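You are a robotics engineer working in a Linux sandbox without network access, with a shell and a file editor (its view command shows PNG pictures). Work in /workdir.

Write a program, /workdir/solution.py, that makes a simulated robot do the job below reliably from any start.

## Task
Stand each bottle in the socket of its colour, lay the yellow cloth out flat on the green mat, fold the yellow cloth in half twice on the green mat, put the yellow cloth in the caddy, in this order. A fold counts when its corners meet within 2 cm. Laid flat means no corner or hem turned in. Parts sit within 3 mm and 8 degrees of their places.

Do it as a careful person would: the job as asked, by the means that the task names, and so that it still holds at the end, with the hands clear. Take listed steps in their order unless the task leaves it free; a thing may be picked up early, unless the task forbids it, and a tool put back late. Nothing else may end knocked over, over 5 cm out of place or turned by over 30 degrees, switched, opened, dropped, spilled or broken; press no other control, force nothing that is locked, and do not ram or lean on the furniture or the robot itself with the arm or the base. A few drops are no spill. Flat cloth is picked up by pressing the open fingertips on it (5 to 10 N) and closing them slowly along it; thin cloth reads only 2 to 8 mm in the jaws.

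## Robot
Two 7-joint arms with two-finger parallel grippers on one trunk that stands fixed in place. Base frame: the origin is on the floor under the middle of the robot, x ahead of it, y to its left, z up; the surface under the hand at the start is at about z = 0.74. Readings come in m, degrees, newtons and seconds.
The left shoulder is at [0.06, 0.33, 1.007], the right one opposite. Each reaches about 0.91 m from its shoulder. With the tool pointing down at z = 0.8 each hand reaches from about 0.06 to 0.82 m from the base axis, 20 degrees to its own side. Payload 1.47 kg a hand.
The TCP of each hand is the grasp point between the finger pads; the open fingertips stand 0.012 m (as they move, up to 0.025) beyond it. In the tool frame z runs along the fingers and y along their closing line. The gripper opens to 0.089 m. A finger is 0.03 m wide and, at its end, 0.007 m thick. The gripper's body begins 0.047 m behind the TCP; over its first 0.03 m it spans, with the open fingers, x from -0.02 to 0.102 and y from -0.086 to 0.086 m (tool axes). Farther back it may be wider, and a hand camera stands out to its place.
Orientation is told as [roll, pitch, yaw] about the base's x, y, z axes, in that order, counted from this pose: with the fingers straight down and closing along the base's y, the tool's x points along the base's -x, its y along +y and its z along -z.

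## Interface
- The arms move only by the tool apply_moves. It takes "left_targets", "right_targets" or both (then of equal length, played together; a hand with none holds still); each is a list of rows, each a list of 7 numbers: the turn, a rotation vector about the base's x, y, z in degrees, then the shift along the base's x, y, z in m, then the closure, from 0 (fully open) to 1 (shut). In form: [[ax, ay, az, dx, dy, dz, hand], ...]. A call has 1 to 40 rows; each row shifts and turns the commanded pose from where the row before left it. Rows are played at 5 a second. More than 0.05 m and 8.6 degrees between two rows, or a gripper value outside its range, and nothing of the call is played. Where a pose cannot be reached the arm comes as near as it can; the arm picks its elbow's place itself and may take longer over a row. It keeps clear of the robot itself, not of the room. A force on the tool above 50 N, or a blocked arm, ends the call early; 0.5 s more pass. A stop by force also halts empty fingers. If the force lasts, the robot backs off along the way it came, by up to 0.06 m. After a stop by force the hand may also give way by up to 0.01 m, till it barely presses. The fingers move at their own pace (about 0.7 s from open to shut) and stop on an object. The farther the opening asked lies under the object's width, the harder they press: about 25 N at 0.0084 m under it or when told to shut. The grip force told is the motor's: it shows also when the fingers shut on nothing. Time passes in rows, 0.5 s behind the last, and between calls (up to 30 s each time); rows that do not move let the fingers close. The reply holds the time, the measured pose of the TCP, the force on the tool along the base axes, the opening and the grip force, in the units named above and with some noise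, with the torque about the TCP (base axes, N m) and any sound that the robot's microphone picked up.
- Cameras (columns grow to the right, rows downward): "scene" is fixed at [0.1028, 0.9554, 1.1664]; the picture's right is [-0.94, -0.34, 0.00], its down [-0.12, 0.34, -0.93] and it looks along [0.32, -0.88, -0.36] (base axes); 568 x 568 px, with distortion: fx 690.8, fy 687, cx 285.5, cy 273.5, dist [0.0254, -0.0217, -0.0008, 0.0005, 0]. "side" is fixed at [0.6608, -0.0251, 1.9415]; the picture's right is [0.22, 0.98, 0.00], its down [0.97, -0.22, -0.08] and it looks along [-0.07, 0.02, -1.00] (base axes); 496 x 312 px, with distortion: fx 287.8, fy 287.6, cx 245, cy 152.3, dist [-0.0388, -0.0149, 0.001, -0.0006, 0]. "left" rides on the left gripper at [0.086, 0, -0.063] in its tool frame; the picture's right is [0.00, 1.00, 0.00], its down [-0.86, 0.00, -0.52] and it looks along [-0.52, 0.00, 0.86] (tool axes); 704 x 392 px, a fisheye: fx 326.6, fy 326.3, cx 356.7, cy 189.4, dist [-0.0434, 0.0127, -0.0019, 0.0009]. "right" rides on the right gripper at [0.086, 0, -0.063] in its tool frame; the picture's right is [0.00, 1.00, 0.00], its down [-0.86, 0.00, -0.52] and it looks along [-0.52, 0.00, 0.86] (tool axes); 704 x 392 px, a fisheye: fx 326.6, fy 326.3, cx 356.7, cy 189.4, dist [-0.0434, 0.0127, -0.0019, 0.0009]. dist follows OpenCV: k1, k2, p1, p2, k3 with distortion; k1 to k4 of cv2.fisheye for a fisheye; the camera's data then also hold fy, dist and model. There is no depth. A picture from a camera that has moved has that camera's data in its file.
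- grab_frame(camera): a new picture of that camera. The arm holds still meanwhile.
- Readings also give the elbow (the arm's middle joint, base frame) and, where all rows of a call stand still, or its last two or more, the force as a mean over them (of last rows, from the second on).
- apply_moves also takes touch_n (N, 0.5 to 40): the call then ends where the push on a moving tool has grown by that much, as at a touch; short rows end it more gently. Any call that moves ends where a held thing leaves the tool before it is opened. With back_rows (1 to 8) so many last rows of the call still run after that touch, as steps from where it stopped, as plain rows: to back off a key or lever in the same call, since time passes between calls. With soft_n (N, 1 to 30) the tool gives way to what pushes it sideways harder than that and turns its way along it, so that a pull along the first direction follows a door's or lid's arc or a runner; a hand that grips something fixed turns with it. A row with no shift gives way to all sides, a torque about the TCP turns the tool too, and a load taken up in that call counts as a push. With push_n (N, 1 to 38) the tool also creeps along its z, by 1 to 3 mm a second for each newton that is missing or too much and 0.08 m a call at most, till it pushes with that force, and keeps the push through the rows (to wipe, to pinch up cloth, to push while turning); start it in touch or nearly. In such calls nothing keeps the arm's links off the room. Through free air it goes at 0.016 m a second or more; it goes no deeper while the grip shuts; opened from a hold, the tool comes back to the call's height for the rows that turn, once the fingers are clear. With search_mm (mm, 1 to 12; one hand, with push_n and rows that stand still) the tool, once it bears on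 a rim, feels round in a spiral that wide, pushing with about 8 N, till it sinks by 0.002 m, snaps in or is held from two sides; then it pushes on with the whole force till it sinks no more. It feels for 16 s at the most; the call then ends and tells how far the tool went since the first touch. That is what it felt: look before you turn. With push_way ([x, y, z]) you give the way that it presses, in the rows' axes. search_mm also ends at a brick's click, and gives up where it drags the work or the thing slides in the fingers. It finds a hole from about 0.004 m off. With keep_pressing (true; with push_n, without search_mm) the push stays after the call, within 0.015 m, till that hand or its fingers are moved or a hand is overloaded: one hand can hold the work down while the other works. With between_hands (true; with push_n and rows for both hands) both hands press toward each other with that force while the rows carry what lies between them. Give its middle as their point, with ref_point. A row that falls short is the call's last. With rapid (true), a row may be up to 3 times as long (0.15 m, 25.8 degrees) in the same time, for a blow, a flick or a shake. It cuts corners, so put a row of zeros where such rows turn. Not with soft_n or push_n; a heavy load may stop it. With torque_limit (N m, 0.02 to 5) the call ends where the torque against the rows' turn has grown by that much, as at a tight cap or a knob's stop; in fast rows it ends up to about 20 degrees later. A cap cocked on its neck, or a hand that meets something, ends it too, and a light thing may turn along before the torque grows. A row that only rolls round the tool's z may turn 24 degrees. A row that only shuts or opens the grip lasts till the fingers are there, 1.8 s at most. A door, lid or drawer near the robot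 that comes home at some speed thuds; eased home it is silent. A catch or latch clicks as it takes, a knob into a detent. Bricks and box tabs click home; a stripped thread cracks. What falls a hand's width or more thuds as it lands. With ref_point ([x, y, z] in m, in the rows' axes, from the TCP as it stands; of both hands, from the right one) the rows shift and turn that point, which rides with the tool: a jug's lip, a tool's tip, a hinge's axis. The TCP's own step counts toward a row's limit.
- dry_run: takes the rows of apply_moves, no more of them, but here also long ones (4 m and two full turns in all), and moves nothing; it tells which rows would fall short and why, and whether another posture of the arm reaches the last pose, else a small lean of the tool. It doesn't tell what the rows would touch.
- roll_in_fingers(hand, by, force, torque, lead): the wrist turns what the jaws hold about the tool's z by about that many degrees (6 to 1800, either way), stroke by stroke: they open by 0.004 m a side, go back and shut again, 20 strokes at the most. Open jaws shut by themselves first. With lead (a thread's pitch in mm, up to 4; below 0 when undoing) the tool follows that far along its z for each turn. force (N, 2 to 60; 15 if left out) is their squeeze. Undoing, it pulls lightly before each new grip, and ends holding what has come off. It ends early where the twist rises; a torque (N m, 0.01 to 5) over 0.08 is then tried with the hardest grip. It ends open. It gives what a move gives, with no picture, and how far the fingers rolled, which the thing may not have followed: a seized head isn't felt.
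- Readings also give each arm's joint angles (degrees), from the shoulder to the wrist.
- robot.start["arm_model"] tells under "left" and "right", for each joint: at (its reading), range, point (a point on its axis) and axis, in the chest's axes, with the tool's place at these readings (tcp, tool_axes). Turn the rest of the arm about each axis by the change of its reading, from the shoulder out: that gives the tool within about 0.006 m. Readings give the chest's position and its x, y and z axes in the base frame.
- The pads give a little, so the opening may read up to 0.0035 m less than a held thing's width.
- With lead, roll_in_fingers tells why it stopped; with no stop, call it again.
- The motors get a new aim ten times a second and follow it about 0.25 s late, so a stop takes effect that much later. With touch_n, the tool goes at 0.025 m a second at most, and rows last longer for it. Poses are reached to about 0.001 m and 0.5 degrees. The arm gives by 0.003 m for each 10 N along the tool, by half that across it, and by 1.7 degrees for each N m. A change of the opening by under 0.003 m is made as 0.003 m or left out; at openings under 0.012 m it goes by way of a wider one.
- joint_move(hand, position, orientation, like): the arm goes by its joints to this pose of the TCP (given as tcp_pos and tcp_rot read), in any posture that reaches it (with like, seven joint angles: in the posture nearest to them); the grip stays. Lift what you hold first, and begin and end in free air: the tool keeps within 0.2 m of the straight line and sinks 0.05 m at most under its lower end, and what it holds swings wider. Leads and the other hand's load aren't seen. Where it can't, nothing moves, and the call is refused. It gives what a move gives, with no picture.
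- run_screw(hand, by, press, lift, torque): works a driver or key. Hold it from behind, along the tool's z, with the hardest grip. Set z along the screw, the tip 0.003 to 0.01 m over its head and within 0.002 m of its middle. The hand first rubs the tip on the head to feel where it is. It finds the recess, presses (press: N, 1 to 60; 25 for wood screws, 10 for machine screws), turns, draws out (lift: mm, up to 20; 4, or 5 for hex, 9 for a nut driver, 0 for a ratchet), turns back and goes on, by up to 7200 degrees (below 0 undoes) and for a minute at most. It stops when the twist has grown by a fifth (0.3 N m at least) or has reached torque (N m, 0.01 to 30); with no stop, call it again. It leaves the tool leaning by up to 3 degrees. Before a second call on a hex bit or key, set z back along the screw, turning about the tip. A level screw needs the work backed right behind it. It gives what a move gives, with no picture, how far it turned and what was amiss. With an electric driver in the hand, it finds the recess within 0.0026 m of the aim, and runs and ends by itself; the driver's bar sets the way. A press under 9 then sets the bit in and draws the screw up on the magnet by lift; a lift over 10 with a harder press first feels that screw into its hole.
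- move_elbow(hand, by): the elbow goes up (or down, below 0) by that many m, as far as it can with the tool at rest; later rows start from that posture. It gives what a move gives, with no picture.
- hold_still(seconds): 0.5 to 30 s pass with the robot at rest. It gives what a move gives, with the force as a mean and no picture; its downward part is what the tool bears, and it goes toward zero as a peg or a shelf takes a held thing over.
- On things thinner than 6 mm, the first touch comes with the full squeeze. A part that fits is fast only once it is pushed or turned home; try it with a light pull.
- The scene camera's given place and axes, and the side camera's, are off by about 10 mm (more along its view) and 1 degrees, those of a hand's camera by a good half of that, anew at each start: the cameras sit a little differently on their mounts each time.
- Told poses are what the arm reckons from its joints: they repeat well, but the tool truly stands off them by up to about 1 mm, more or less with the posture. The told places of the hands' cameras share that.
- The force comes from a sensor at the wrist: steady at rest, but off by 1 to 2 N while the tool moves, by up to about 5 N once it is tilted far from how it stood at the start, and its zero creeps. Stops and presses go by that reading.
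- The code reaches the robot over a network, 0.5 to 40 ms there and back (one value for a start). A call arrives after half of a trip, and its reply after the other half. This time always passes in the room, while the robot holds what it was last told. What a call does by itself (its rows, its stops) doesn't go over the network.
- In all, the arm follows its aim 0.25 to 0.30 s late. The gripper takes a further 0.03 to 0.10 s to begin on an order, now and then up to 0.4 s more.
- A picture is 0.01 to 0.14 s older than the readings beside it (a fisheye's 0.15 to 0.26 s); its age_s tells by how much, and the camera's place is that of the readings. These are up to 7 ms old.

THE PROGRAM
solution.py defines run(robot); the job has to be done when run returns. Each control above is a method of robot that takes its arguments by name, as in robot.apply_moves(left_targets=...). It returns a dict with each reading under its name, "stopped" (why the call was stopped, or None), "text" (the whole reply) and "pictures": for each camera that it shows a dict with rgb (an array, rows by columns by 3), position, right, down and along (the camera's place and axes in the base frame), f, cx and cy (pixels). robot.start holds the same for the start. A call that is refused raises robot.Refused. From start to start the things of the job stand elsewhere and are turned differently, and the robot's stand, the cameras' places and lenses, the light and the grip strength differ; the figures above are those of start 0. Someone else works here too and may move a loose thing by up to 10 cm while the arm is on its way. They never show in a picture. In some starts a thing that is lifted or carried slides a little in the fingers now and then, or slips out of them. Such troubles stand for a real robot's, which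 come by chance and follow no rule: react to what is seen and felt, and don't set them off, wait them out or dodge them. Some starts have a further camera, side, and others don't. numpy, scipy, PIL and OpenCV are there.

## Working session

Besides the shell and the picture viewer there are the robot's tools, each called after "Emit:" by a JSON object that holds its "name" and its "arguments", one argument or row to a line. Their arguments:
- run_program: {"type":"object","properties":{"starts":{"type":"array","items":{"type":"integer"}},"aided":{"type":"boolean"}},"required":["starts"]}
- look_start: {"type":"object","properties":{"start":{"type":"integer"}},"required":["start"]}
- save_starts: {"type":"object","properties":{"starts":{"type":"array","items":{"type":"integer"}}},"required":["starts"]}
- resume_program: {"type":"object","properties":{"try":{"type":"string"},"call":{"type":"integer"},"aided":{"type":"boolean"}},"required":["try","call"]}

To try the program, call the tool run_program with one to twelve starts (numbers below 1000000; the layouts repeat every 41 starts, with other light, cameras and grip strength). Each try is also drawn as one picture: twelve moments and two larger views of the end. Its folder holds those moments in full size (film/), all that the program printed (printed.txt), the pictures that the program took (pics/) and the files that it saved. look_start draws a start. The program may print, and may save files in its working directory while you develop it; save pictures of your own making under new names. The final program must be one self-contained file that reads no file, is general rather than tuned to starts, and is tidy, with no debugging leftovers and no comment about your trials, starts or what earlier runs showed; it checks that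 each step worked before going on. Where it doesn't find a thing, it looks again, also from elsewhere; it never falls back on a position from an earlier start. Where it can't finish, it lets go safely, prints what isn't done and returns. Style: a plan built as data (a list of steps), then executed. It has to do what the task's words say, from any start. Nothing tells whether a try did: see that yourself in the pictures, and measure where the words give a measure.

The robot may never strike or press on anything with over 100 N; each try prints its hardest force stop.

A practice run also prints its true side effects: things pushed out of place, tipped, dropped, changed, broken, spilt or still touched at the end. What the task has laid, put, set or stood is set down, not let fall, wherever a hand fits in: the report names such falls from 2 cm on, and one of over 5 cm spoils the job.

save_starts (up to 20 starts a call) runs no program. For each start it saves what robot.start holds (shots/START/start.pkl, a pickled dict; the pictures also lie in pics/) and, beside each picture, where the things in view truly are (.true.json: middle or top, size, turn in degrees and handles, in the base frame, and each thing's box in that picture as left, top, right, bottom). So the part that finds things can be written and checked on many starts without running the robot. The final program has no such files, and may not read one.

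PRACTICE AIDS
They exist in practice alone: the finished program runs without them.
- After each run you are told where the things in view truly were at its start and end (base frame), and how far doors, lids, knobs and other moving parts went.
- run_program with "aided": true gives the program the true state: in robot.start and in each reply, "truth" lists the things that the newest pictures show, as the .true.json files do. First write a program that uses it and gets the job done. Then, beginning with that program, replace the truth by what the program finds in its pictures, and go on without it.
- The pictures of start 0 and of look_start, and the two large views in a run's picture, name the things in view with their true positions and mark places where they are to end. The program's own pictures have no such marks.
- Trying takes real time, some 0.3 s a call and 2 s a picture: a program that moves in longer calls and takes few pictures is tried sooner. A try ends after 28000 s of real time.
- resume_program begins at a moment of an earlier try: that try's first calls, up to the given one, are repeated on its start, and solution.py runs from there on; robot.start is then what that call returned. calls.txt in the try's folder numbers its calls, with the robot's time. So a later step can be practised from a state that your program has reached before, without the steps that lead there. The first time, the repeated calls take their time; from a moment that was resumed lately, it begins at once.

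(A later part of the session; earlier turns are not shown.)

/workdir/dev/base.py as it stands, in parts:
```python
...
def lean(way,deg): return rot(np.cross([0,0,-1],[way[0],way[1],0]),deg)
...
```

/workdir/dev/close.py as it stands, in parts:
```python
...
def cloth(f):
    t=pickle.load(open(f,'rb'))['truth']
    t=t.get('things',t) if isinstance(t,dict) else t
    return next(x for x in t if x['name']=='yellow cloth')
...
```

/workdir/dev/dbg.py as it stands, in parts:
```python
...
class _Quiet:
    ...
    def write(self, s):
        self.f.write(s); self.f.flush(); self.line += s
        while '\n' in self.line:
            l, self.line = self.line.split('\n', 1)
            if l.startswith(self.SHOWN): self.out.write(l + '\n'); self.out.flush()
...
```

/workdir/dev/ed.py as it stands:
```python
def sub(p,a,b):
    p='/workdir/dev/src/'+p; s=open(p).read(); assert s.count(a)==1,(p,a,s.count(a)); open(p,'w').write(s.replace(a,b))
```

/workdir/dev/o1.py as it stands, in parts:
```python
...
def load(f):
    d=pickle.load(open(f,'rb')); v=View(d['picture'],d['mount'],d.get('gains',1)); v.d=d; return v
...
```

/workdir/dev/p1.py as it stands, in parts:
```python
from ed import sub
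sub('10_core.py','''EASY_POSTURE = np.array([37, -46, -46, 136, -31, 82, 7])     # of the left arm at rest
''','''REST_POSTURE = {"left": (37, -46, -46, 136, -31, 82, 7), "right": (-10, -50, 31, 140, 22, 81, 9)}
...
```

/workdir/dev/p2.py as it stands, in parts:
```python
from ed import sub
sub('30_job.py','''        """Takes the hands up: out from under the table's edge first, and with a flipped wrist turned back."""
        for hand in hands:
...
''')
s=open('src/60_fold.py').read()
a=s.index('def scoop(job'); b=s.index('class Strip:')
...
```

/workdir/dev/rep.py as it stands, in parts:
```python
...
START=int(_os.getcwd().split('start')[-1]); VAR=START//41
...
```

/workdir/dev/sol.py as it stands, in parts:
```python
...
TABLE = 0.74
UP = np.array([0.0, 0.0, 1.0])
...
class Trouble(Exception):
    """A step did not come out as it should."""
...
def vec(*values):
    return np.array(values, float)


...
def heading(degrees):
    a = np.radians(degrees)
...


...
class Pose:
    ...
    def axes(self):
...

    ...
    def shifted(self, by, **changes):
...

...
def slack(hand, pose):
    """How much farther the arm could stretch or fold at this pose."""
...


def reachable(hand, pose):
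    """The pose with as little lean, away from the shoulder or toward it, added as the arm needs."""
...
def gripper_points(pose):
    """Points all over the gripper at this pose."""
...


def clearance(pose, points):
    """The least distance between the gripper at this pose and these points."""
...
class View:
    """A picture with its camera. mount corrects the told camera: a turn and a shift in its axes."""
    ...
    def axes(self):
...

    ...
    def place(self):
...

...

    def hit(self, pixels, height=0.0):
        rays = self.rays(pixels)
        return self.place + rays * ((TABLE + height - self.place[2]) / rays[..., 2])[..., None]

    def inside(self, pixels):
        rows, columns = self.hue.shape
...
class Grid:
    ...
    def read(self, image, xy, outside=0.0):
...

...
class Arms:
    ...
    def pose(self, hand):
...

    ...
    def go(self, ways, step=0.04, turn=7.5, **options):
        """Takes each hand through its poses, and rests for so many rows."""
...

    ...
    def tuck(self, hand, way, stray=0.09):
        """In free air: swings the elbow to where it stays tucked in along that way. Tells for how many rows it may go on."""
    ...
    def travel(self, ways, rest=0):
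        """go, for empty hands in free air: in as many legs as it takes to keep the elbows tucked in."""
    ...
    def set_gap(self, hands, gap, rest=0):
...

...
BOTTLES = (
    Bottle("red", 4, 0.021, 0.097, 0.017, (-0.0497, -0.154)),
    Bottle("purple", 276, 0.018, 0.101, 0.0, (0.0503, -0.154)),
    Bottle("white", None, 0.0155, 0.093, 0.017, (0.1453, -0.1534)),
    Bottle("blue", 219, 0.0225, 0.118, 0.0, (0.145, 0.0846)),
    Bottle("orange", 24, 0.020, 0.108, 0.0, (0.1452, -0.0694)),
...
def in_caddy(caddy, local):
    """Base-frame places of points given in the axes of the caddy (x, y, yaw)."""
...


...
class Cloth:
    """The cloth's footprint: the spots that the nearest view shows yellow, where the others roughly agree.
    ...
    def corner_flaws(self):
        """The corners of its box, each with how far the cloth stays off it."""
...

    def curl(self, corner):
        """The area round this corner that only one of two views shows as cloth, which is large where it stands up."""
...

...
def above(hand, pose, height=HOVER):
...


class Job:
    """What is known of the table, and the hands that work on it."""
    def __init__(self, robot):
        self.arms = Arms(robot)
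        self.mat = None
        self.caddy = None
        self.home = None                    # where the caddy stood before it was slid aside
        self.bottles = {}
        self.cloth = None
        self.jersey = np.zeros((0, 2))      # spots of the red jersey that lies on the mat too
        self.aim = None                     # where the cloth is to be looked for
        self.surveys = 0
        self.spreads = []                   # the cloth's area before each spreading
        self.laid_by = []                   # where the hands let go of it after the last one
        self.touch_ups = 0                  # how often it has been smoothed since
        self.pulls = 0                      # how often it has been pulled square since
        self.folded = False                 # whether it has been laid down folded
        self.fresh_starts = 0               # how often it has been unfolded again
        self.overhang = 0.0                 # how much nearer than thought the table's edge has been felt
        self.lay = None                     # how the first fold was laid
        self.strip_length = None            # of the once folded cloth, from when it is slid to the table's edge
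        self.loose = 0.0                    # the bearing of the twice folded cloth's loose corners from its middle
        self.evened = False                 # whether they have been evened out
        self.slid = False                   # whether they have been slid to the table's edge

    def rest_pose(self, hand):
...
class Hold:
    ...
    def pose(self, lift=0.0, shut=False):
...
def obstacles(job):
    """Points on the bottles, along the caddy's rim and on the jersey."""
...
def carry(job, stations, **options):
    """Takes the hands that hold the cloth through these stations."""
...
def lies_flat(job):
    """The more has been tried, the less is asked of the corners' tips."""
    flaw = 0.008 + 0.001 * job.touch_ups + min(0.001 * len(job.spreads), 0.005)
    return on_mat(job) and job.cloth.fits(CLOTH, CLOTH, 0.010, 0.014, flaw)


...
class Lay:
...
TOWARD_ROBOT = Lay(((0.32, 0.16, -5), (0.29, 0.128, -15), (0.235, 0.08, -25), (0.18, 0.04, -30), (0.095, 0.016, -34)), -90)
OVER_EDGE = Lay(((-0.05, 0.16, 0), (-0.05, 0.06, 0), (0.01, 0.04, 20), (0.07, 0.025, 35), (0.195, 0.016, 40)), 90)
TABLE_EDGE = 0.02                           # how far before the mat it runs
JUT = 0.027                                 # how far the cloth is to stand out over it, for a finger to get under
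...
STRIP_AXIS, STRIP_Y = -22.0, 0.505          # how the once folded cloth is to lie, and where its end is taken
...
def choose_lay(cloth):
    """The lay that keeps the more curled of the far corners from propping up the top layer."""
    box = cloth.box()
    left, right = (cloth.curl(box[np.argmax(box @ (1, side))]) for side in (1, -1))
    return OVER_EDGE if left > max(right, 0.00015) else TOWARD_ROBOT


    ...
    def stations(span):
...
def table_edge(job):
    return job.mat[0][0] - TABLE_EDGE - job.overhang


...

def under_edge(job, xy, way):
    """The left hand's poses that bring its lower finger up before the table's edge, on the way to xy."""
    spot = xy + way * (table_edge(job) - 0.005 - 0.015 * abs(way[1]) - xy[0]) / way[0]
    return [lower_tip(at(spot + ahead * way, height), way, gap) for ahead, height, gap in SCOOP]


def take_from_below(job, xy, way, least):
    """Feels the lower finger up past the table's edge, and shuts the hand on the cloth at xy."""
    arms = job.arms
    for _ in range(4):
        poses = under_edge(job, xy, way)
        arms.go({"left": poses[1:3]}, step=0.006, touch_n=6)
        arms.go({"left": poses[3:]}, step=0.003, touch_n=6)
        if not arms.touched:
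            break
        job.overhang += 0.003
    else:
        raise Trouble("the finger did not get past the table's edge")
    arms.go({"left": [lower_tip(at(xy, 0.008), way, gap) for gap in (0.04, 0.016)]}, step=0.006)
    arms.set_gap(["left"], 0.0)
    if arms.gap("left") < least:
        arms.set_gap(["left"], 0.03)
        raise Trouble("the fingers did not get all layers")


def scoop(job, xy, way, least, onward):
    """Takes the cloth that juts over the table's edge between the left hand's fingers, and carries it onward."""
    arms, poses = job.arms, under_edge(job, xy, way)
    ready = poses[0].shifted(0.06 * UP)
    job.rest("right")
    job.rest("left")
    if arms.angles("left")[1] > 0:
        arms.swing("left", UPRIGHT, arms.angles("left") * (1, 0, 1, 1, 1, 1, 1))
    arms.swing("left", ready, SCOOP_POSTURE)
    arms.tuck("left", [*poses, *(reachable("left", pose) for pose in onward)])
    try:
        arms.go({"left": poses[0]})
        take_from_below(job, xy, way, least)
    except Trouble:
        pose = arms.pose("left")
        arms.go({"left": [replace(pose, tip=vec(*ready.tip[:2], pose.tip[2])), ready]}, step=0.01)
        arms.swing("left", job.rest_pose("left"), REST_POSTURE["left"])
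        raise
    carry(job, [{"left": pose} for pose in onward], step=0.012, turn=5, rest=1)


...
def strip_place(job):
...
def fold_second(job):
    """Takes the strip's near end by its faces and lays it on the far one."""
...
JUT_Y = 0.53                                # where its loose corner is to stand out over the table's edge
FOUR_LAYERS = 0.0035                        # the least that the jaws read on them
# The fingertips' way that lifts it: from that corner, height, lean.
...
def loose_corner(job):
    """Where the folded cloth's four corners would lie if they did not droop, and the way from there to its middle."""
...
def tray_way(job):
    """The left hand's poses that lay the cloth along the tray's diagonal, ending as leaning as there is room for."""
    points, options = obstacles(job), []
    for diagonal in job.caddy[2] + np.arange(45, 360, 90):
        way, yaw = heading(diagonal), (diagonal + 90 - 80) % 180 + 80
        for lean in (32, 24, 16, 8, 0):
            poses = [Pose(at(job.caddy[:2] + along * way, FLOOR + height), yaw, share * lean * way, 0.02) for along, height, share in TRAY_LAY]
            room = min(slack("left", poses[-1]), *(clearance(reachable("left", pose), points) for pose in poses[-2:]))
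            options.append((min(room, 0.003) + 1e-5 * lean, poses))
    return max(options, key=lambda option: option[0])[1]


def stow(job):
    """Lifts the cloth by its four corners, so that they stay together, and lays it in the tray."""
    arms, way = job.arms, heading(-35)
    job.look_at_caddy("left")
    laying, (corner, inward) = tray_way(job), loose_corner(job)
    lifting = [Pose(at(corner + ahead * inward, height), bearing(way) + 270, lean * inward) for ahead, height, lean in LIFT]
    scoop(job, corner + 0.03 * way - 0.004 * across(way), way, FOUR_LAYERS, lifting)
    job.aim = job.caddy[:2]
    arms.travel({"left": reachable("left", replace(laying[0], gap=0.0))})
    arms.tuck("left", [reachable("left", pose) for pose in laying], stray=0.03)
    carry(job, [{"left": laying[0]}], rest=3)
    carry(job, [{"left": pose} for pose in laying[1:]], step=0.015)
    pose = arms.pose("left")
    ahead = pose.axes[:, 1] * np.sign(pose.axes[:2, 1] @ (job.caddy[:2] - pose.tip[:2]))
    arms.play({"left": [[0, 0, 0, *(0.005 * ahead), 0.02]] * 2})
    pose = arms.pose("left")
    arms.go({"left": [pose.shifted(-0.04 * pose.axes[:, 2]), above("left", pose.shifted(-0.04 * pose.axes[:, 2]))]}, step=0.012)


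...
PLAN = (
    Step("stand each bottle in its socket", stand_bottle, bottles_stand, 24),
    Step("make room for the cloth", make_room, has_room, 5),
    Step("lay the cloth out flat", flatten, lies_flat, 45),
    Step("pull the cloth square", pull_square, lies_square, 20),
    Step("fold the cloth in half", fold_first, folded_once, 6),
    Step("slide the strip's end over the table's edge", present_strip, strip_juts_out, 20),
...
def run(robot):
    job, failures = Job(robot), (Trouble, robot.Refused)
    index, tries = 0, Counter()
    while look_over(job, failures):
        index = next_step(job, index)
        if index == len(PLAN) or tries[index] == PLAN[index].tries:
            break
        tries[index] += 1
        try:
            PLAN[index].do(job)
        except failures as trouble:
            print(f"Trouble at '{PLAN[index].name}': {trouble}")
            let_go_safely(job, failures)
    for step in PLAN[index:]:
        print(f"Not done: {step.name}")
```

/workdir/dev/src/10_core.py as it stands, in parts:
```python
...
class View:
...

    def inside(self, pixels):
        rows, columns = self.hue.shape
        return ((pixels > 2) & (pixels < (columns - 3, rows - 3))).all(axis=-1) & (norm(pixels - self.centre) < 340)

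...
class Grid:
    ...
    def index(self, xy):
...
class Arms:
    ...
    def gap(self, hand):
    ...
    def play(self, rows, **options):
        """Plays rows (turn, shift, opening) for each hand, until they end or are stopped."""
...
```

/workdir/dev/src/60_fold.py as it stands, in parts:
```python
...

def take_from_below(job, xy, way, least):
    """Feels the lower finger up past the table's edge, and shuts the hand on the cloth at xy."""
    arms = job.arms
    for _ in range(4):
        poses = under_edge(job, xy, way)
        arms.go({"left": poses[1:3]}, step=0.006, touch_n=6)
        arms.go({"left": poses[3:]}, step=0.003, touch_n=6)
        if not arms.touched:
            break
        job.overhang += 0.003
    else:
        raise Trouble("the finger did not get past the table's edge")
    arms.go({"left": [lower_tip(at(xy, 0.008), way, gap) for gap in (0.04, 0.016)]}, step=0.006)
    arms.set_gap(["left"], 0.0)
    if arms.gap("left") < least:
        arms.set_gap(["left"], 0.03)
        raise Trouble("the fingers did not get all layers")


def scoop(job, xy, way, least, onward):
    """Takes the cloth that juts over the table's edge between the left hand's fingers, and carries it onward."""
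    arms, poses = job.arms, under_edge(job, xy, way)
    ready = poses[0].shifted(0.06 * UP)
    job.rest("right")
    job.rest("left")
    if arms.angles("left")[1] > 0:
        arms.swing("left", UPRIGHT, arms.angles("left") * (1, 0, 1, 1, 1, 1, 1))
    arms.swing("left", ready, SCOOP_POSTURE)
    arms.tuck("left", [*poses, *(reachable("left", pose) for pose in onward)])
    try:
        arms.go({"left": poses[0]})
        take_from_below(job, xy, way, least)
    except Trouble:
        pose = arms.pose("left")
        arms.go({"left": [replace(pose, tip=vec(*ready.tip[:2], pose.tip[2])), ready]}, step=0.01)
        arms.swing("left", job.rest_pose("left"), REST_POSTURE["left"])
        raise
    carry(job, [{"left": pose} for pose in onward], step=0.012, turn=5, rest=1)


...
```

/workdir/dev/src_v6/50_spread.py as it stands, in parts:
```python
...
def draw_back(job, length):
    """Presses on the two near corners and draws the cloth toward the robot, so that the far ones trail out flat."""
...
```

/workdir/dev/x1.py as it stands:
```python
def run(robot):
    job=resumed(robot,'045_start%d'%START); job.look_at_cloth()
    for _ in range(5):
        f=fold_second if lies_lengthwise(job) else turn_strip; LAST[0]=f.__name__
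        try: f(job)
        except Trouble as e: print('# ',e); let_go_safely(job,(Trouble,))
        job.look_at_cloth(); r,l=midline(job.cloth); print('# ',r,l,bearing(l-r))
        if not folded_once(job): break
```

View /tmp/a.png

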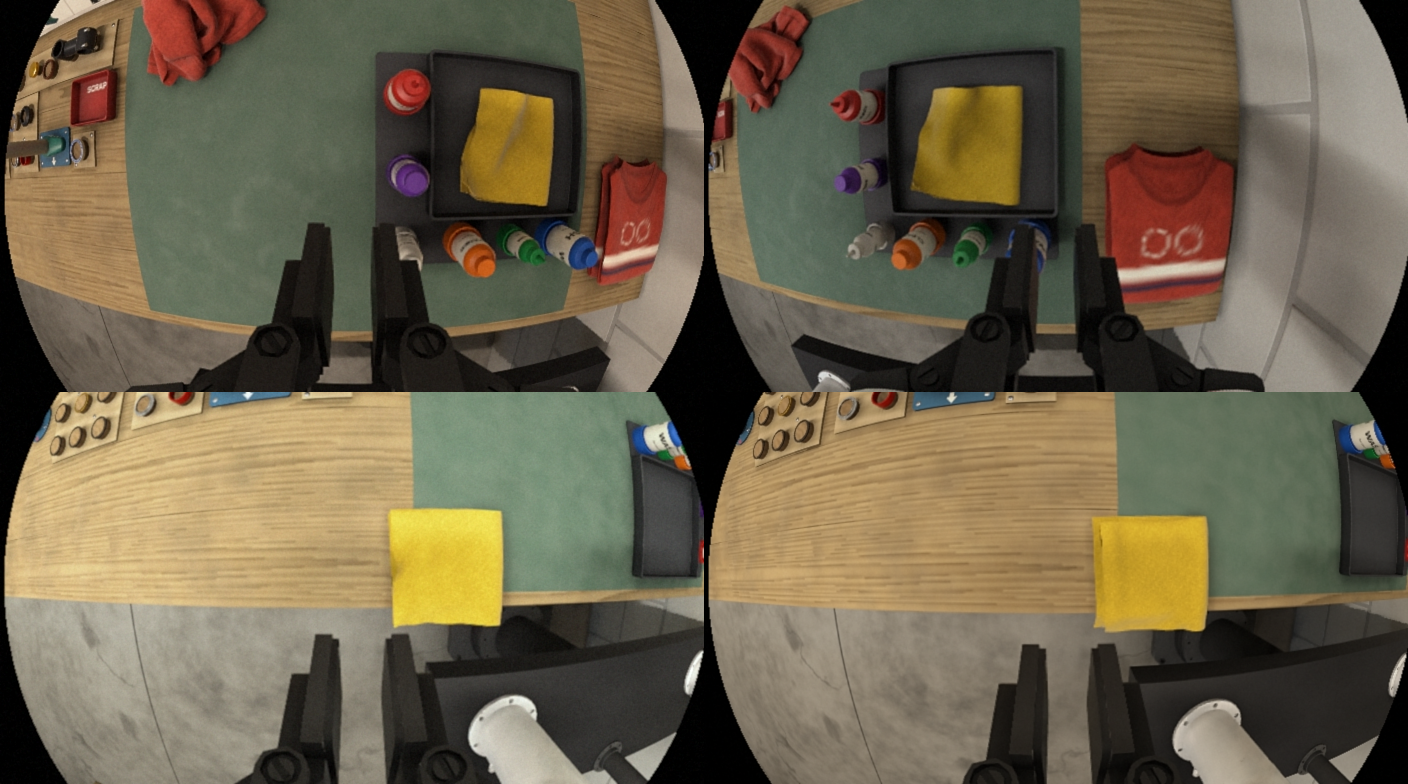

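```bash
cd /workdir/dev; cp -r src src_v13; for s in 288 317 336 332 294; do echo $s; grep -B6 "# shut" ../runs/163_start$s/log.txt | grep tuck | cut -c1-150; grep -A9 "== fold_second" ../runs/163_start$s/log.txt | grep "tuck left" | tail -1| cut -c1-150; done; cat > p3.py <<'E'
from ed import sub
sub('60_fold.py','''    """The lay that keeps the more curled of the far corners from propping up the top layer."""
    box = cloth.box()
    left, right = (cloth.curl(box[np.argmax(box @ (1, side))]) for side in (1, -1))
    return OVER_EDGE if left > max(right, 0.00015) else TOWARD_ROBOT
''','''    """Over the edge, the far right corner ends on top of all; toward the robot, the left ones lie under the top layer. Neither may curl."""
    box, flaws = cloth.box(), [flaw for _, flaw in cloth.corner_flaws()]
    far_left, near_left, far_right = (np.argmax(box @ way) for way in ((1, 1), (-1, 1), (1, -1)))
    left_flat = max(flaws[far_left], flaws[near_left]) < 0.008
    return TOWARD_ROBOT if left_flat and cloth.curl(box[far_right]) > max(cloth.curl(box[far_left]), 0.0002) else OVER_EDGE
''')
sub('60_fold.py','return job.mat[0][0] - TABLE_EDGE - job.overhang\n','return job.mat[0][0] - TABLE_EDGE\n')
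sub('60_fold.py','''def under_edge(job, xy, way):
    """The left hand's poses that bring its lower finger up before the table's edge, on the way to xy."""
    spot = xy + way * (table_edge(job) - 0.005 - 0.015 * abs(way[1]) - xy[0]) / way[0]
''','''def under_edge(job, y):
    """The left hand's poses that bring its lower finger up before the table's edge: at y, and a little aside after a miss."""
    spot, way = vec(table_edge(job) - job.overhang - 0.0105, y - 0.007 * (job.misses % 3)), heading(STRIP_AXIS)
''')
sub('60_fold.py','''        poses = under_edge(job, xy, way)
        arms.go({"left": poses[1:3]}''','''        poses = under_edge(job, xy[1])
        arms.go({"left": poses[1:3]}''')
sub('60_fold.py','''        job.overhang += 0.003
''','''        job.overhang += 0.003
        arms.go({"left": arms.pose("left").shifted(vec(-0.015, 0, 0))}, step=0.008)
''')
sub('60_fold.py','''for gap in (0.04, 0.016)]}, step=0.006)''','''for gap in (0.04, 0.016)]}, step=0.006, turn=4)''')
sub('60_fold.py','''        arms.set_gap(["left"], 0.03)
        raise Trouble("the fingers did''','''        job.misses += 1
        arms.set_gap(["left"], 0.03)
        raise Trouble("the fingers did''')
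sub('60_fold.py','''    arms, poses = job.arms, under_edge(job, xy, way)
    ready = poses[0].shifted(0.06 * UP)
''','''    arms, first = job.arms, under_edge(job, xy[1])[0]
    ready = first.shifted(0.06 * UP)
''')
sub('60_fold.py','''    arms.tuck("left", [*poses, *(reachable("left", pose) for pose in onward)])
''','')
sub('60_fold.py','arms.go({"left": poses[0]})','arms.go({"left": first})')
sub('60_fold.py','''        raise
    carry(job, [{"left": pose} for pose in onward]''','''        raise
    job.misses = 0
    carry(job, [{"left": pose} for pose in onward]''')
sub('30_job.py','''        self.lay = None ''','''        self.misses = 0                     # how often in a row a finger has not got under all layers there
        self.lay = None ''')
sub('65_stow.py','FOUR_LAYERS = 0.0035 ','FOUR_LAYERS = 0.00385')
sub('65_stow.py','''    """The left hand's poses that lay the cloth along the tray's diagonal, ending as leaning as there is room for."""''','''    """The left hand's poses that lay the cloth along the tray's diagonal, as leaning as there is room for, and the one that leaves it.
    The more upright the fingers are, the more they stroke the corners outward as they leave."""''')
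sub('65_stow.py','''            room = min(slack("left", poses[-1]), *(clearance(reachable("left", pose), points) for pose in poses[-2:]))
''','''            poses.append(poses[-1].shifted(vec(*(0.0003 * lean - 0.022) * way, 0.01 + 0.001 * lean)))
            room = min(slack("left", poses[-2]), *(clearance(reachable("left", pose), points) for pose in poses[-3:]))
''')
sub('65_stow.py','''def stow(job):''','''def make_way(job, poses):
    """Takes the resting right hand forward if the left one, at these poses, would come near it."""
    resting = job.rest_pose("right")
    parks = (resting, resting.shifted(vec(0.3, 0, 0)))
    job.arms.travel({"right": max(parks, key=lambda park: min(0.12, *(clearance(pose, gripper_points(park)) for pose in poses)))})


def stow(job):''')
sub('65_stow.py','laying, (corner, inward) = tray_way(job), loose_corner(job)','(*laying, leaving), (corner, inward) = tray_way(job), loose_corner(job)')
sub('65_stow.py','''    arms.travel({"left": reachable("left", replace(laying[0], gap=0.0))})
''','''    make_way(job, [reachable("left", pose) for pose in laying])
    arms.travel({"left": reachable("left", replace(laying[0], gap=0.0))})
''')
sub('65_stow.py','''    pose = arms.pose("left")
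    arms.go({"left": [pose.shifted(-0.04 * pose.axes[:, 2]), above("left", pose.shifted(-0.04 * pose.axes[:, 2]))]}, step=0.012)
''','''    arms.go({"left": [reachable("left", leaving), above("left", leaving)]}, step=0.012)
''')
sub('50_spread.py','flaw = 0.008 + 0.001 * job.touch_ups + min(0.001 * len(job.spreads), 0.005)','flaw = 0.0085 + 0.0004 * job.touch_ups + min(0.0004 * len(job.spreads), 0.005)')
sub('70_plan.py','''        tries[index] += 1
''','''        tries[index] += 1
        print(f"{job.arms.reply['time_s']:.0f} s: {PLAN[index].name}")
''')
sub('70_plan.py','fold_first, folded_once, 6)','fold_first, folded_once, 4)')
E
python3 p3.py; ./mk.sh; cat > und.py <<'E'
import sol,dis,builtins,types,re
def walk(c):
    for i in dis.get_instructions(c):
        if i.opname=='LOAD_GLOBAL' and not hasattr(sol,i.argval) and not hasattr(builtins,i.argval): print('undefined',i.argval,c.co_name)
    for k in c.co_consts:
        if isinstance(k,types.CodeType): walk(k)
s=open('sol.py').read(); walk(compile(s,'s','exec'))
for n in set(re.findall(r'^\s*(?:def|class) (\w+)',s,re.M)+re.findall(r'^([A-Z_]+)\b',s,re.M)+re.findall(r'self\.(\w+) = ',s)):
    if len(re.findall(r'\b%s\b'%n,s))<2: print('unused',n)
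print('longest',max(map(len,s.split('\n'))))
E
python3 und.py; cat > tw.py <<'E'
from sol import *
import types
for cad in ((0.4066,-0.0951,93.4),(0.636,-0.095,180.),(0.425,-0.041,0.),(0.375,-0.041,0.),(0.463,-0.119,181.),(0.46,-0.05,-3.),(0.5,-0.1,270.)):
    job=Job.__new__(Job); job.caddy=vec(*cad); job.jersey=np.zeros((0,2)); job.bottles={b:in_caddy(job.caddy,b.socket) for b in BOTTLES}
    job.arms=types.SimpleNamespace(travel=lambda w:print('   park',w['right'].tip))
    *l,lv=tray_way(job); pts=obstacles(job)
    print(cad,l[-1].tip.round(3),l[-1].lean.round(),l[-1].yaw,'room %.3f %.3f'%(clearance(reachable('left',l[-1]),pts),clearance(reachable('left',lv),pts)),'other %.3f'%min(clearance(reachable('left',p),gripper_points(job.rest_pose('right'))) for p in l))
    make_way(job,[reachable('left',p) for p in l])
E
python3 tw.py; grep -h "   caddy" ../runs/163_start{336,288,304}/log.txt | tail -30 | awk 'NR%3==0'
```

```text
288
317
   . tuck left [-90.0, -21.0, -13.0, 162.0, 40.0, 80.0, -56.0] [-148.0, -28.0, 44.0, 160.0, 52.0, 96.0, -70.0] [[0.17, 0.31, 1.28], [0.25, 0.33, 1.25]
336
   . tuck left [-79.0, -11.0, 1.0, 154.0, 52.0, 76.0, -55.0] [1.0, -70.0, -86.0, 157.0, -19.0, 54.0, 3.0] [[-0.21, 0.39, 1.11], [-0.18, 0.38, 1.2]] t6
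   . tuck left [-78.0, -22.0, -1.0, 164.0, 59.0, 70.0, -50.0] [-13.0, -63.0, -78.0, 169.0, -7.0, 42.0, -0.0] [[-0.2, 0.32, 1.15], [-0.15, 0.31, 1.23]]
332
294
   . tuck left [-85.0, -25.0, -7.0, 166.0, 50.0, 75.0, -52.0] [-166.0, -67.0, 68.0, 161.0, 72.0, 130.0, -78.0] [[0.33, 0.32, 1.14], [0.37, 0.34, 1.06]
unused hit
longest 143
(0.4066, -0.0951, 93.4) [ 0.351 -0.157  0.756] [21. 24.] 138.39999999999998 room 0.011 0.024 other -0.025
   park [ 0.57 -0.32  1.  ]
(0.636, -0.095, 180.0) [ 0.577 -0.036  0.756] [ 6. -6.] 225.0 room -0.001 -0.000 other 0.252
   park [ 0.27 -0.32  1.  ]
(0.425, -0.041, 0.0) [0.366 0.018 0.756] [ 23. -23.] 225.0 room 0.011 0.024 other 0.150
   park [ 0.27 -0.32  1.  ]
(0.375, -0.041, 0.0) [0.316 0.018 0.756] [ 23. -23.] 225.0 room 0.011 0.024 other 0.122
   park [ 0.27 -0.32  1.  ]
(0.463, -0.119, 181.0) [ 0.521 -0.059  0.756] [-22. -23.] 136.0 room 0.005 0.025 other 0.031
   park [ 0.57 -0.32  1.  ]
(0.46, -0.05, -3.0) [0.404 0.012 0.756] [ 21. -24.] 222.0 room 0.011 0.024 other 0.162
   park [ 0.27 -0.32  1.  ]
(0.5, -0.1, 270.0) [ 0.441 -0.041  0.756] [ 23. -23.] 225.0 room 0.005 0.025 other 0.161
   park [ 0.27 -0.32  1.  ]
   caddy (array([  0.6377,   0.0101, 179.4005]), 281) 2
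   caddy (array([ 0.4179, -0.036 ,  0.024 ]), 473) 2
   caddy (array([ 0.4246, -0.041 , -0.1014]), 418) 2
   caddy (array([  0.4633,  -0.1192, 180.5171]), 351) 2
```

```bash
cd /workdir/dev; cat src/40_bottles.py; sed -n 1,60p src/20_caddy.py
```

```text
# ---------------------------------------------------------------- the bottles

LOW_CARRY, HIGH_CARRY = 0.035, 0.135        # lifts that clear the caddy's rim, and the other bottles


def bottle_points(places, without=None):
    """Points all over these bottles."""
    shapes = [circles(at(xy, FLOOR), UP, np.vstack([b.profile[1::2], (b.top, 0.002)]), 12)[0]
              for b, xy in places.items() if b != without]
    return np.vstack([np.zeros((0, 3)), *shapes])


@dataclass
class Hold:
    """A hand round an upright bottle at xy, leaning about its closing line."""
    bottle: Bottle
    xy: np.ndarray
    yaw: float
    lean: float

    def pose(self, lift=0.0, shut=False):
        pose = Pose(vec(0, 0, 0), self.yaw, self.lean * heading(self.yaw), 0.0 if shut else 2 * self.bottle.radius + 0.016)
        return replace(pose, tip=at(self.xy, max(FLOOR + self.bottle.top - 0.040, 0.068) + lift) + TIP * pose.axes[:, 2])

    def toward(self, other, t):
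        return replace(self, xy=self.xy + t * (other.xy - self.xy), yaw=self.yaw + t * (other.yaw - self.yaw))


def plan_carry(job, bottle, lift):
    """The hand and its holds at the bottle and at the socket that leave the most room, or None."""
    source, target = job.bottles[bottle], in_caddy(job.caddy, bottle.socket)
    others = bottle_points(job.bottles, bottle)
    if lift < HIGH_CARRY and any(to_segment(xy, source, target) < b.radius + bottle.radius + 0.008
                                 for b, xy in job.bottles.items() if b != bottle):
        return None
    options = []
    for hand in HANDS:
        astray = max(abs(y - np.clip(y, *OWN_SIDE[hand])) for y in (source[1], target[1]))
        for lean in (0, -12, 12, -24, 24):
            ends = []
            for xy in (source, target):
                holds = [Hold(bottle, xy, yaw * SIDE[hand], lean) for yaw in range(0, 360, 15)]
                holds = [h for h in holds if yaw_fits(hand, h.pose(), 50) and slack(hand, h.pose(lift)) > 0.004]
                ends.append([(min(clearance(h.pose(), others), 0.012), h) for h in holds])
            options += [(min(a, b) + 0.1 * (a + b) - 2e-5 * abs(p.yaw - q.yaw) - 2e-4 * abs(lean) - 0.2 * astray
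                         - 1e-5 * abs(p.yaw - easy_yaw(hand, source)), hand, p, q)
                        for a, p in ends[0] for b, q in ends[1] if min(a, b) > 0.002]
    for _, hand, grasp, seat in sorted(options, key=lambda o: -o[0])[:40]:
        way = (replace(grasp.toward(seat, t).pose(lift), gap=2 * bottle.radius) for t in np.linspace(0, 1, 10))
        if all(clearance(pose, others) > 0.004 for pose in way):
            return hand, grasp, seat, lift
    return None


def seated(job, bottle):
    return bottle in job.bottles and norm(job.bottles[bottle] - in_caddy(job.caddy, bottle.socket)) < 0.005


def grips(arms, hand, bottle):
    return abs(arms.gap(hand) - 2 * bottle.radius) < 0.004


def take_bottle(job, hand, grasp, way):
    """Looks at the bottle once more from over it and grips it. Gives the hold."""
    arms, bottle = job.arms, grasp.bottle
    job.rest(OTHER[hand])
    job.rise(hand, height=HOVER)
    arms.travel({hand: above(hand, grasp.pose())}, rest=2)
    xy, share = fit_bottle([arms.look(hand)], bottle, job.bottles.pop(bottle))
    if share < 0.35 or norm(xy - grasp.xy) > 0.006:
        raise Trouble(f"the {bottle.name} bottle is not where it was")
    grasp = replace(grasp, xy=xy)
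    arms.tuck(hand, [grasp.pose(), *way])
    arms.go({hand: above(hand, grasp.pose(), HOVER - 0.015)})
    if arms.meets(hand, grasp.pose(), 5):
        raise Trouble(f"the hand met something at the {bottle.name} bottle")
    arms.set_gap([hand], 0.0)
    if not grips(arms, hand, bottle):
        raise Trouble(f"the fingers missed the {bottle.name} bottle")
    return grasp


def leave_bottle(job, hand, hold):
    """Opens, rises and looks where the bottle stands."""
    arms, pose = job.arms, replace(job.arms.pose(hand), gap=hold.pose().gap)
    arms.set_gap([hand], pose.gap, rest=2)
    arms.go({hand: [pose.shifted(0.04 * UP), above(hand, pose, max(HOVER, pose.tip[2] - TABLE + 0.04))]}, step=0.02, rest=2)
    xy, share = fit_bottle([arms.look(hand)], hold.bottle, hold.xy)
    if share > 0.35:
        job.bottles[hold.bottle] = xy


def carry_bottle(arms, hand, grasp, seat, lift):
    """Takes the bottle over its socket, gently and feeling for it. Tells whether it got there."""
    arms.go({hand: grasp.pose(lift, True)}, step=0.012, rest=1)
    legs = int(max(norm(seat.xy - grasp.xy) / 0.05, abs(seat.yaw - grasp.yaw) / 50)) + 1
    for leg in range(1, legs + 1):
        pose = grasp.toward(seat, leg / legs).pose(lift, True)
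        arms.tuck(hand, [pose], stray=0.007)
        if not grips(arms, hand, grasp.bottle) or arms.meets(hand, pose, 2.5):
            return False
    return grips(arms, hand, grasp.bottle)


def lower_bottle(arms, hand, hold):
    """Lowers the bottle until it bears. Tells whether that is as deep as the floor."""
    if arms.meets(hand, hold.pose(-0.003, True), 3.5, 0.004) and arms.pose(hand).tip[2] > hold.pose(0.003).tip[2]:
        arms.play({hand: [[0] * 7] * 5}, push_n=5, push_way=[0, 0, -1])
    return arms.pose(hand).tip[2] < hold.pose(0.015).tip[2]


def seat_bottle(arms, hand, seat):
    """Lowers the bottle into its socket, feeling for it if it bears on the rim. Tells whether it went in."""
    if not lower_bottle(arms, hand, seat) and grips(arms, hand, seat.bottle):
        arms.play({hand: [[0] * 7] * 3}, push_n=8, push_way=[0, 0, -1], search_mm=6)
    return arms.pose(hand).tip[2] < seat.pose(0.015).tip[2]


def stand_back(job, hand, grasp, seat):
    """Stands a bottle that has slid in the fingers on the tray's floor, at the nearest place on its way."""
    arms, way, room = job.arms, seat.xy - grasp.xy, TRAY - grasp.bottle.radius - 0.012
    came = share = np.clip((arms.pose(hand).tcp[:2] - grasp.xy) @ way / (way @ way), 0, 1)
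    while share > 0 and (abs(turned(grasp.toward(seat, share).xy - job.caddy[:2], -job.caddy[2])) > room).any():
        share = max(share - 0.02, 0)
    spot = grasp.toward(seat, share)
    if arms.holds(hand) and share < came:
        lift = max(arms.pose(hand).tip[2] - spot.pose().tip[2], 2 * LOW_CARRY + 0.008)
        arms.go({hand: [grasp.toward(seat, came).pose(lift, True), spot.pose(lift, True)]}, step=0.008)
    if arms.holds(hand):
        lower_bottle(arms, hand, spot)
    leave_bottle(job, hand, spot)


def stand_bottle(job):
    """Stands the bottle that is easiest to get at in its socket."""
    arms, waiting = job.arms, [b for b in job.bottles if not seated(job, b)]
    plans = (plan_carry(job, b, lift) for lift in (LOW_CARRY, HIGH_CARRY) for b in waiting)
    hand, grasp, seat, lift = next(filter(None, plans), (None,) * 4)
    if hand is None:
        raise Trouble("the hands can't get at any bottle")
    grasp = take_bottle(job, hand, grasp, [grasp.pose(lift), seat.pose(lift), seat.pose(), above(hand, seat.pose())])
    if not (carry_bottle(arms, hand, grasp, seat, lift) and seat_bottle(arms, hand, seat)):
        stand_back(job, hand, grasp, seat)
        raise Trouble(f"the {seat.bottle.name} bottle slid in the fingers")
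    leave_bottle(job, hand, seat)
    if bottles_stand(job):
        job.look_at_caddy(hand)


def bottles_stand(job):
    return all(seated(job, bottle) for bottle in BOTTLES)


# ---------------------------------------------------------------- seeing the caddy and the bottles

FLOOR = 0.004                               # the caddy's floor, above the table
RIM = 0.031                                 # the top of the sockets and of the tray's wall
TRAY = vec(0.105, 0.116)                    # half the tray's inside; the caddy's axes start at its middle
CADDY_BOX = (vec(-0.109, -0.192), vec(0.181, 0.120))


@dataclass(frozen=True)
class Bottle:
    name: str
    hue: float
    radius: float
    height: float                           # of its cap's top
    nozzle: float
    socket: tuple                           # in the caddy's axes

    @property
    def shoulder(self):
        return self.height - 0.0225

    @property
    def top(self):
        return self.height + self.nozzle

    @property
    def profile(self):
        """Circles (height, radius) that make up its shape."""
        return np.array([*((z, self.radius) for z in np.linspace(0.001, self.shoulder, 16)),
                         (self.shoulder + 0.0055, 0.87 * self.radius),
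                         *((self.height - z, 0.011) for z in (0.0115, 0.008, 0.004, 0.0))])


BOTTLES = (
    Bottle("red", 4, 0.021, 0.097, 0.017, (-0.0497, -0.154)),
    Bottle("purple", 276, 0.018, 0.101, 0.0, (0.0503, -0.154)),
    Bottle("white", None, 0.0155, 0.093, 0.017, (0.1453, -0.1534)),
    Bottle("blue", 219, 0.0225, 0.118, 0.0, (0.145, 0.0846)),
    Bottle("orange", 24, 0.020, 0.108, 0.0, (0.1452, -0.0694)),
    Bottle("green", 132, 0.0155, 0.093, 0.017, (0.1452, 0.0086)),
)
SOCKET_PLAY, SOCKET_WALL = 0.0017, 0.0033


def in_caddy(caddy, local):
    """Base-frame places of points given in the axes of the caddy (x, y, yaw)."""
    return caddy[:2] + turned(local, caddy[2])


def caddy_corners(caddy):
    (x0, y0), (x1, y1) = CADDY_BOX
    return in_caddy(caddy, np.array([(x0, y0), (x1, y0), (x1, y1), (x0, y1)]))


def circles(base, axis, profile, count=40):
    """Points on circles round an axis, and their outward directions."""
    first = unit(np.cross(axis, vec(0.3, 1, 0.01)))
    around = heading(np.arange(count) * 360.0 / count) @ np.array([first, np.cross(axis, first)])
```

```bash
cd /workdir/dev; cat > cl.py <<'E'
import glob,re,pickle
from sol import *
for r in sorted(glob.glob('/workdir/runs/163_start*')+glob.glob('/workdir/runs/161_start2[02]5')):
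    L=[l for l in open(r+'/log.txt') if l.startswith('# look')]
    for a,b in zip(L,L[1:]):
        if ' fold_first' in b and ' fold_first' not in a:
            n=int(re.match(r'# look (\d+)',a)[1]); ds=[pickle.load(open(r+'/v%03d.pkl'%k,'rb')) for k in (n-1,n)]
            print(r[-3:],choose_lay(Cloth([View(d['picture'],d['mount'],d['gains']) for d in ds],(vec(0.3,-0.2),vec(0.8,0.4)))).axis,end='; ')
E
python3 cl.py; grep -n "\.hit(" src/*; python3 - <<'E'
from ed import sub
sub('10_core.py','''    def hit(self, pixels, height=0.0):
        rays = self.rays(pixels)
        return self.place + rays * ((TABLE + height - self.place[2]) / rays[..., 2])[..., None]

''','')
E
grep -n "rays(" src/*; cat > e8.py <<'E'
def carry(job, stations, **options):
    hands=list(stations[0]); job.arms.go({h: [reachable(h, replace(s[h], gap=0.0)) for s in stations] for h in hands}, **options)
def run(robot):
    global FLOOR, FOUR_LAYERS, loose_corner, Strip, TWO_LAYERS
    job=Job(robot); arms=job.arms; n={317:.24,336:.34,299:.29}[START]
    job.mat=(vec(n,-.25),vec(n+.54,.5)); job.caddy={317:vec(0.375,-0.041,0.),336:vec(0.636,-0.095,180.),299:vec(0.4066,-0.0951,93.4)}[START]
    job.bottles={b:in_caddy(job.caddy,b.socket) for b in BOTTLES}; job.look_at_caddy=lambda h:None
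    class Strip:
        def __init__(s,job): s.axis=-22.; s.way=heading(-22); s.end=strip_place(job); s.length=.316; s.middle=s.end+.158*s.way
    loose_corner=lambda job:(vec(table_edge(job)-JUT,JUT_Y),heading(-45))
    job.overhang=-0.008 if START==299 else 0
    try:
        if START==299: fold_second(job)
    except Trouble as e: print('# expected',e,job.overhang,job.misses,arms.reply['time_s'])
    TWO_LAYERS=FOUR_LAYERS=-1
    for f in (fold_second,stow)[START==299:]:
        FLOOR=0.004+0.13*(f==stow)
        try: f(job); print('# ok',f.__name__,job.overhang,arms.reply['time_s'])
        except (Trouble,robot.Refused) as e: print('# FAIL',f.__name__,e)
E
./mk.sh dev/rep.py dev/e8.py; python3 und.py
```

```text
205 -90; 225 -90; 288 90; 289 90; 293 90; 294 90; 297 90; 299 90; 301 90; 302 90; 304 -90; 317 90; 332 90; 336 90; 336 90; src/10_core.py:237:    def rays(self, pixels):
longest 143
```

Emit:
{"name": "run_program", "arguments": {
  "starts": [317,336,299],
  "aided": true
}}

```text
start 317: the program ran to its end; ended at 108 s after 46 calls; force stops 0; side effects: none; picture: runs/164_start317/film.png
truly, at the start (base frame, m): bike wash bottle middle [0.318, -0.117, 0.803], turned -110.0 degrees; wet lube bottle middle [0.31, -0.039, 0.799], turned -97.0 degrees; chain cleaner bottle middle [0.32, 0.035, 0.798], turned -84.0 degrees; dry lube bottle middle [0.422, 0.037, 0.799], turned -70.0 degrees; frame polish bottle middle [0.415, -0.035, 0.794], turned -70.0 degrees; tyre sealant bottle middle [0.424, -0.115, 0.801], turned -70.0 degrees; yellow cloth middle [0.439, 0.303, 0.76], its own corners [[0.471, 0.171, 0.741], [0.439, 0.299, 0.741], [0.338, 0.405, 0.741], [0.525, 0.337, 0.741]], 26% lying open; green mat top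 [0.51, 0.125, 0.74], turned -90.0 degrees; caddy top [0.375, -0.041, 0.744], turned -90.0 degrees; care caddy middle [0.41, -0.075, 0.755], turned -90.0 degrees; folded red jersey middle [0.405, -0.375, 0.771], turned -89.0 degrees; folded red jersey middle [0.415, -0.37, 0.75], turned -91.0 degrees
truly, at the end (base frame, m): bike wash bottle middle [0.318, -0.117, 0.803], turned -110.0 degrees; wet lube bottle middle [0.31, -0.039, 0.799], turned -97.0 degrees; chain cleaner bottle middle [0.32, 0.035, 0.798], turned -84.0 degrees; dry lube bottle middle [0.422, 0.037, 0.799], turned -70.0 degrees; frame polish bottle middle [0.415, -0.035, 0.794], turned -70.0 degrees; tyre sealant bottle middle [0.424, -0.115, 0.801], turned -70.0 degrees; yellow cloth middle [0.443, 0.302, 0.758], its own corners [[0.471, 0.171, 0.741], [0.439, 0.299, 0.741], [0.338, 0.406, 0.741], [0.541, 0.348, 0.741]], 28% lying open; green mat top [0.51, 0.125, 0.74], turned -90.0 degrees; caddy top [0.375, -0.041, 0.744], turned -90.0 degrees; care caddy middle [0.41, -0.075, 0.755], turned -90.0 degrees; folded red jersey middle [0.405, -0.375, 0.771], turned -89.0 degrees; folded red jersey middle [0.415, -0.37, 0.75], turned -91.0 degrees
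# ok fold_second 0 46.9
# ok stow 0 108.2

start 336: the program ran to its end; ended at 97 s after 35 calls; force stops 0; side effects: none; picture: runs/164_start336/film.png
truly, at the start (base frame, m): bike wash bottle middle [0.695, 0.085, 0.803], turned 70.0 degrees; wet lube bottle middle [0.703, 0.007, 0.799], turned 82.0 degrees; chain cleaner bottle middle [0.692, -0.067, 0.798], turned 95.0 degrees; dry lube bottle middle [0.59, -0.068, 0.799], turned 109.0 degrees; frame polish bottle middle [0.598, 0.004, 0.794], turned 109.0 degrees; tyre sealant bottle middle [0.589, 0.084, 0.801], turned 109.0 degrees; yellow cloth middle [0.545, 0.326, 0.759], its own corners [[0.574, 0.204, 0.741], [0.572, 0.33, 0.741], [0.437, 0.42, 0.741], [0.65, 0.355, 0.741]], 31% lying open; green mat top [0.61, 0.125, 0.74], turned -90.0 degrees; caddy top [0.638, 0.01, 0.744], turned 89.0 degrees; folded red jersey middle [0.505, -0.374, 0.771], turned -89.0 degrees; folded red jersey middle [0.515, -0.37, 0.75], turned -91.0 degrees; care caddy middle [0.603, 0.044, 0.755], turned 89.0 degrees
truly, at the end (base frame, m): bike wash bottle middle [0.695, 0.085, 0.803], turned 70.0 degrees; wet lube bottle middle [0.703, 0.007, 0.799], turned 82.0 degrees; chain cleaner bottle middle [0.692, -0.067, 0.798], turned 95.0 degrees; dry lube bottle middle [0.59, -0.068, 0.799], turned 109.0 degrees; frame polish bottle middle [0.598, 0.004, 0.794], turned 109.0 degrees; tyre sealant bottle middle [0.589, 0.084, 0.801], turned 109.0 degrees; yellow cloth middle [0.548, 0.326, 0.758], its own corners [[0.572, 0.204, 0.741], [0.573, 0.329, 0.741], [0.435, 0.422, 0.741], [0.674, 0.362, 0.741]], 33% lying open; green mat top [0.61, 0.125, 0.74], turned -90.0 degrees; caddy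 top [0.638, 0.01, 0.744], turned 89.0 degrees; care caddy middle [0.603, 0.044, 0.755], turned 89.0 degrees; folded red jersey middle [0.505, -0.374, 0.771], turned -89.0 degrees; folded red jersey middle [0.515, -0.37, 0.75], turned -91.0 degrees
# ok fold_second 0 41.7
# ok stow 0 97.3

start 299: the program ran to its end; ended at 33 s after 16 calls; force stops 3, the hardest at 52 N; side effects: none; picture: runs/164_start299/film.png
truly, at the start (base frame, m): bike wash bottle middle [0.487, -0.087, 0.803], turned -17.0 degrees; wet lube bottle middle [0.409, -0.099, 0.799], turned -4.0 degrees; chain cleaner bottle middle [0.335, -0.092, 0.798], turned 9.0 degrees; dry lube bottle middle [0.328, 0.009, 0.799], turned 23.0 degrees; frame polish bottle middle [0.4, 0.006, 0.794], turned 23.0 degrees; tyre sealant bottle middle [0.479, 0.019, 0.801], turned 23.0 degrees; yellow cloth middle [0.495, 0.326, 0.759], its own corners [[0.512, 0.181, 0.741], [0.522, 0.33, 0.741], [0.385, 0.42, 0.741], [0.606, 0.359, 0.741]], 32% lying open; green mat top [0.56, 0.125, 0.74], turned -90.0 degrees; caddy top [0.408, -0.034, 0.744], turned 3.0 degrees; folded red jersey middle [0.455, -0.375, 0.771], turned -89.0 degrees; folded red jersey middle [0.465, -0.37, 0.75], turned -91.0 degrees; care caddy middle [0.44, 0.003, 0.755], turned 3.0 degrees
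truly, at the end (base frame, m): bike wash bottle middle [0.487, -0.087, 0.803], turned -17.0 degrees; wet lube bottle middle [0.409, -0.099, 0.799], turned -4.0 degrees; chain cleaner bottle middle [0.335, -0.092, 0.798], turned 9.0 degrees; dry lube bottle middle [0.328, 0.009, 0.799], turned 23.0 degrees; frame polish bottle middle [0.4, 0.006, 0.794], turned 23.0 degrees; tyre sealant bottle middle [0.479, 0.019, 0.801], turned 23.0 degrees; yellow cloth middle [0.495, 0.326, 0.759], its own corners [[0.512, 0.181, 0.741], [0.522, 0.33, 0.741], [0.385, 0.42, 0.741], [0.606, 0.359, 0.741]], 32% lying open; green mat top [0.56, 0.125, 0.74], turned -90.0 degrees; caddy top [0.408, -0.034, 0.744], turned 3.0 degrees; folded red jersey middle [0.455, -0.375, 0.771], turned -89.0 degrees; folded red jersey middle [0.465, -0.37, 0.75], turned -91.0 degrees; new bearing middle [0.588, 0.613, 0.762], turned -90.0 degrees; scrap tin middle [0.675, 0.575, 0.754], turned -90.0 degrees
# expected stopped in row 4 (left hand): the force on the tool passed its limit at 50 N (the readings are from after the stop); the commanded pose is now the measured one -0.005 0 32.2
# FAIL stow stopped in row 2 (left hand): the force on the tool passed its limit at 52 N (the readings are from after the stop); the commanded pose is now the measured one
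```

```bash
cd /workdir; tail -n +4 runs/164_start299/log.txt | cut -c1-170 | tail -48; grep -h "short\|stopped\|TOUCH" runs/164_start3*/log.txt | cut -c1-260
```

```text
   . tuck right [-16.0, -38.0, 18.0, 138.0, 11.0, 78.0, -116.0] [-6.0, -36.0, 10.0, 138.0, 6.0, 78.0, -111.0] [[-0.07, -0.31, 1.27], [-0.07, -0.4, 1.28]] t6.2 r1 
   . n6 t7.9 r2 r[0.3217, -0.3021, 1.0031] y-113 l[0.0, -0.0] F[0.2, 0.2, 0.4] g88.8 b[-0.36  1.27] p[-0.36  1.27] 
   . n6 t9.7 r2 r[0.2871, -0.3132, 1.0018] y-158 l[0.0, -0.0] F[0.1, 0.3, 0.1] g88.8 b[-0.3   1.24] p[-0.3   1.24] 
   . n3 t11.0 r1 r[0.2696, -0.3191, 1.0012] y-180 l[-0.0, -0.0] F[0.0, -0.1, 0.3] g88.8 b[-0.26  1.22] p[-0.26  1.22] 
   . tuck left [43.0, -12.0, -15.0, 112.0, -3.0, 79.0, -152.0] [117.0, -46.0, -63.0, 110.0, -40.0, 94.0, -120.0] [[0.19, 0.48, 1.23], [0.12, 0.45, 1.29]] t13.6 r3 
   . n24 t19.0 r5 l[0.359, 0.4594, 0.9801] y180 l[0.0, -0.0] F[0.1, 0.3, 0.0] g88.8 b[0.4  1.28] p[0.4  1.28] 
   . n2 t23.1 r1 l[0.2565, 0.4981, 0.8154] y248 l[52.0, -21.0] F[-0.1, 0.0, 0.0] g73.9 b[0.32 1.31] p[0.32 1.31] 
   . n22 t28.9 r5 l[0.2928, 0.4851, 0.7257] y248 l[52.0, -21.0] F[0.1, 0.2, -0.1] g73.9 b[0.42 1.28] p[0.42 1.28] 
   . n15 t29.9 r1 l[0.2924, 0.4863, 0.7264] y248 l[52.0, -21.0] F[-1.6, 0.3, -1.7] g71.3 b[0.42 1.28] p[0.38 1.3 ] TOUCH
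   . n2 t31.0 r1 l[0.2813, 0.4901, 0.7195] y249 l[51.0, -20.0] F[0.1, 0.0, -0.1] g45.6 b[0.44 1.27] p[0.43 1.28]  stopped in row 2 (left hand): the force on the tool pass
   . n19 t32.2 r2 l[0.2772, 0.4909, 0.7206] y248 l[53.0, -22.0] F[-0.1, -0.3, 0.0] g42.7 b[0.45 1.27] p[0.25 1.3 ]  stopped in row 4 (left hand): the force on the tool pa
# expected stopped in row 4 (left hand): the force on the tool passed its limit at 50 N (the readings are from after the stop); the commanded pose is now the measured one
   . n2 t33.2 r1 l[0.2827, 0.4877, 0.7273] y248 l[53.0, -23.0] F[0.0, -0.1, 0.5] g59.5 b[0.44 1.27] p[0.35 1.3 ]  stopped in row 2 (left hand): the force on the tool pass
# FAIL stow stopped in row 2 (left hand): the force on the tool passed its limit at 52 N (the readings are from after the stop); the commanded pose is now the measured on
```

```bash
cd /workdir/dev; python3 - <<'E'
from ed import sub
s=open('src/10_core.py').read(); a=s.index('    def rays(self'); b=s.index('    def inside(self'); open('src/10_core.py','w').write(s[:a]+s[b:])
sub('60_fold.py','''def take_from_below(job''','''def draw_back(arms):
    """Takes the left hand straight back from the table's edge, without letting its fingers close on it."""
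    arms.play({"left": [[0, 0, 0, -0.008, 0, 0, max(arms.gap("left"), 0.03)]] * 2})


def take_from_below(job''')
sub('60_fold.py','''        arms.go({"left": arms.pose("left").shifted(vec(-0.015, 0, 0))}, step=0.008)
''','''        draw_back(arms)
''')
sub('60_fold.py','''    except Trouble:
        pose =''','''    except Trouble:
        draw_back(arms)
        pose =''')
sub('60_fold.py','''    for _ in range(4):
        poses = under''','''    for _ in range(5):
        poses = under''')
E
./mk.sh dev/rep.py dev/e8.py; python3 und.py
```

```text
longest 143
```

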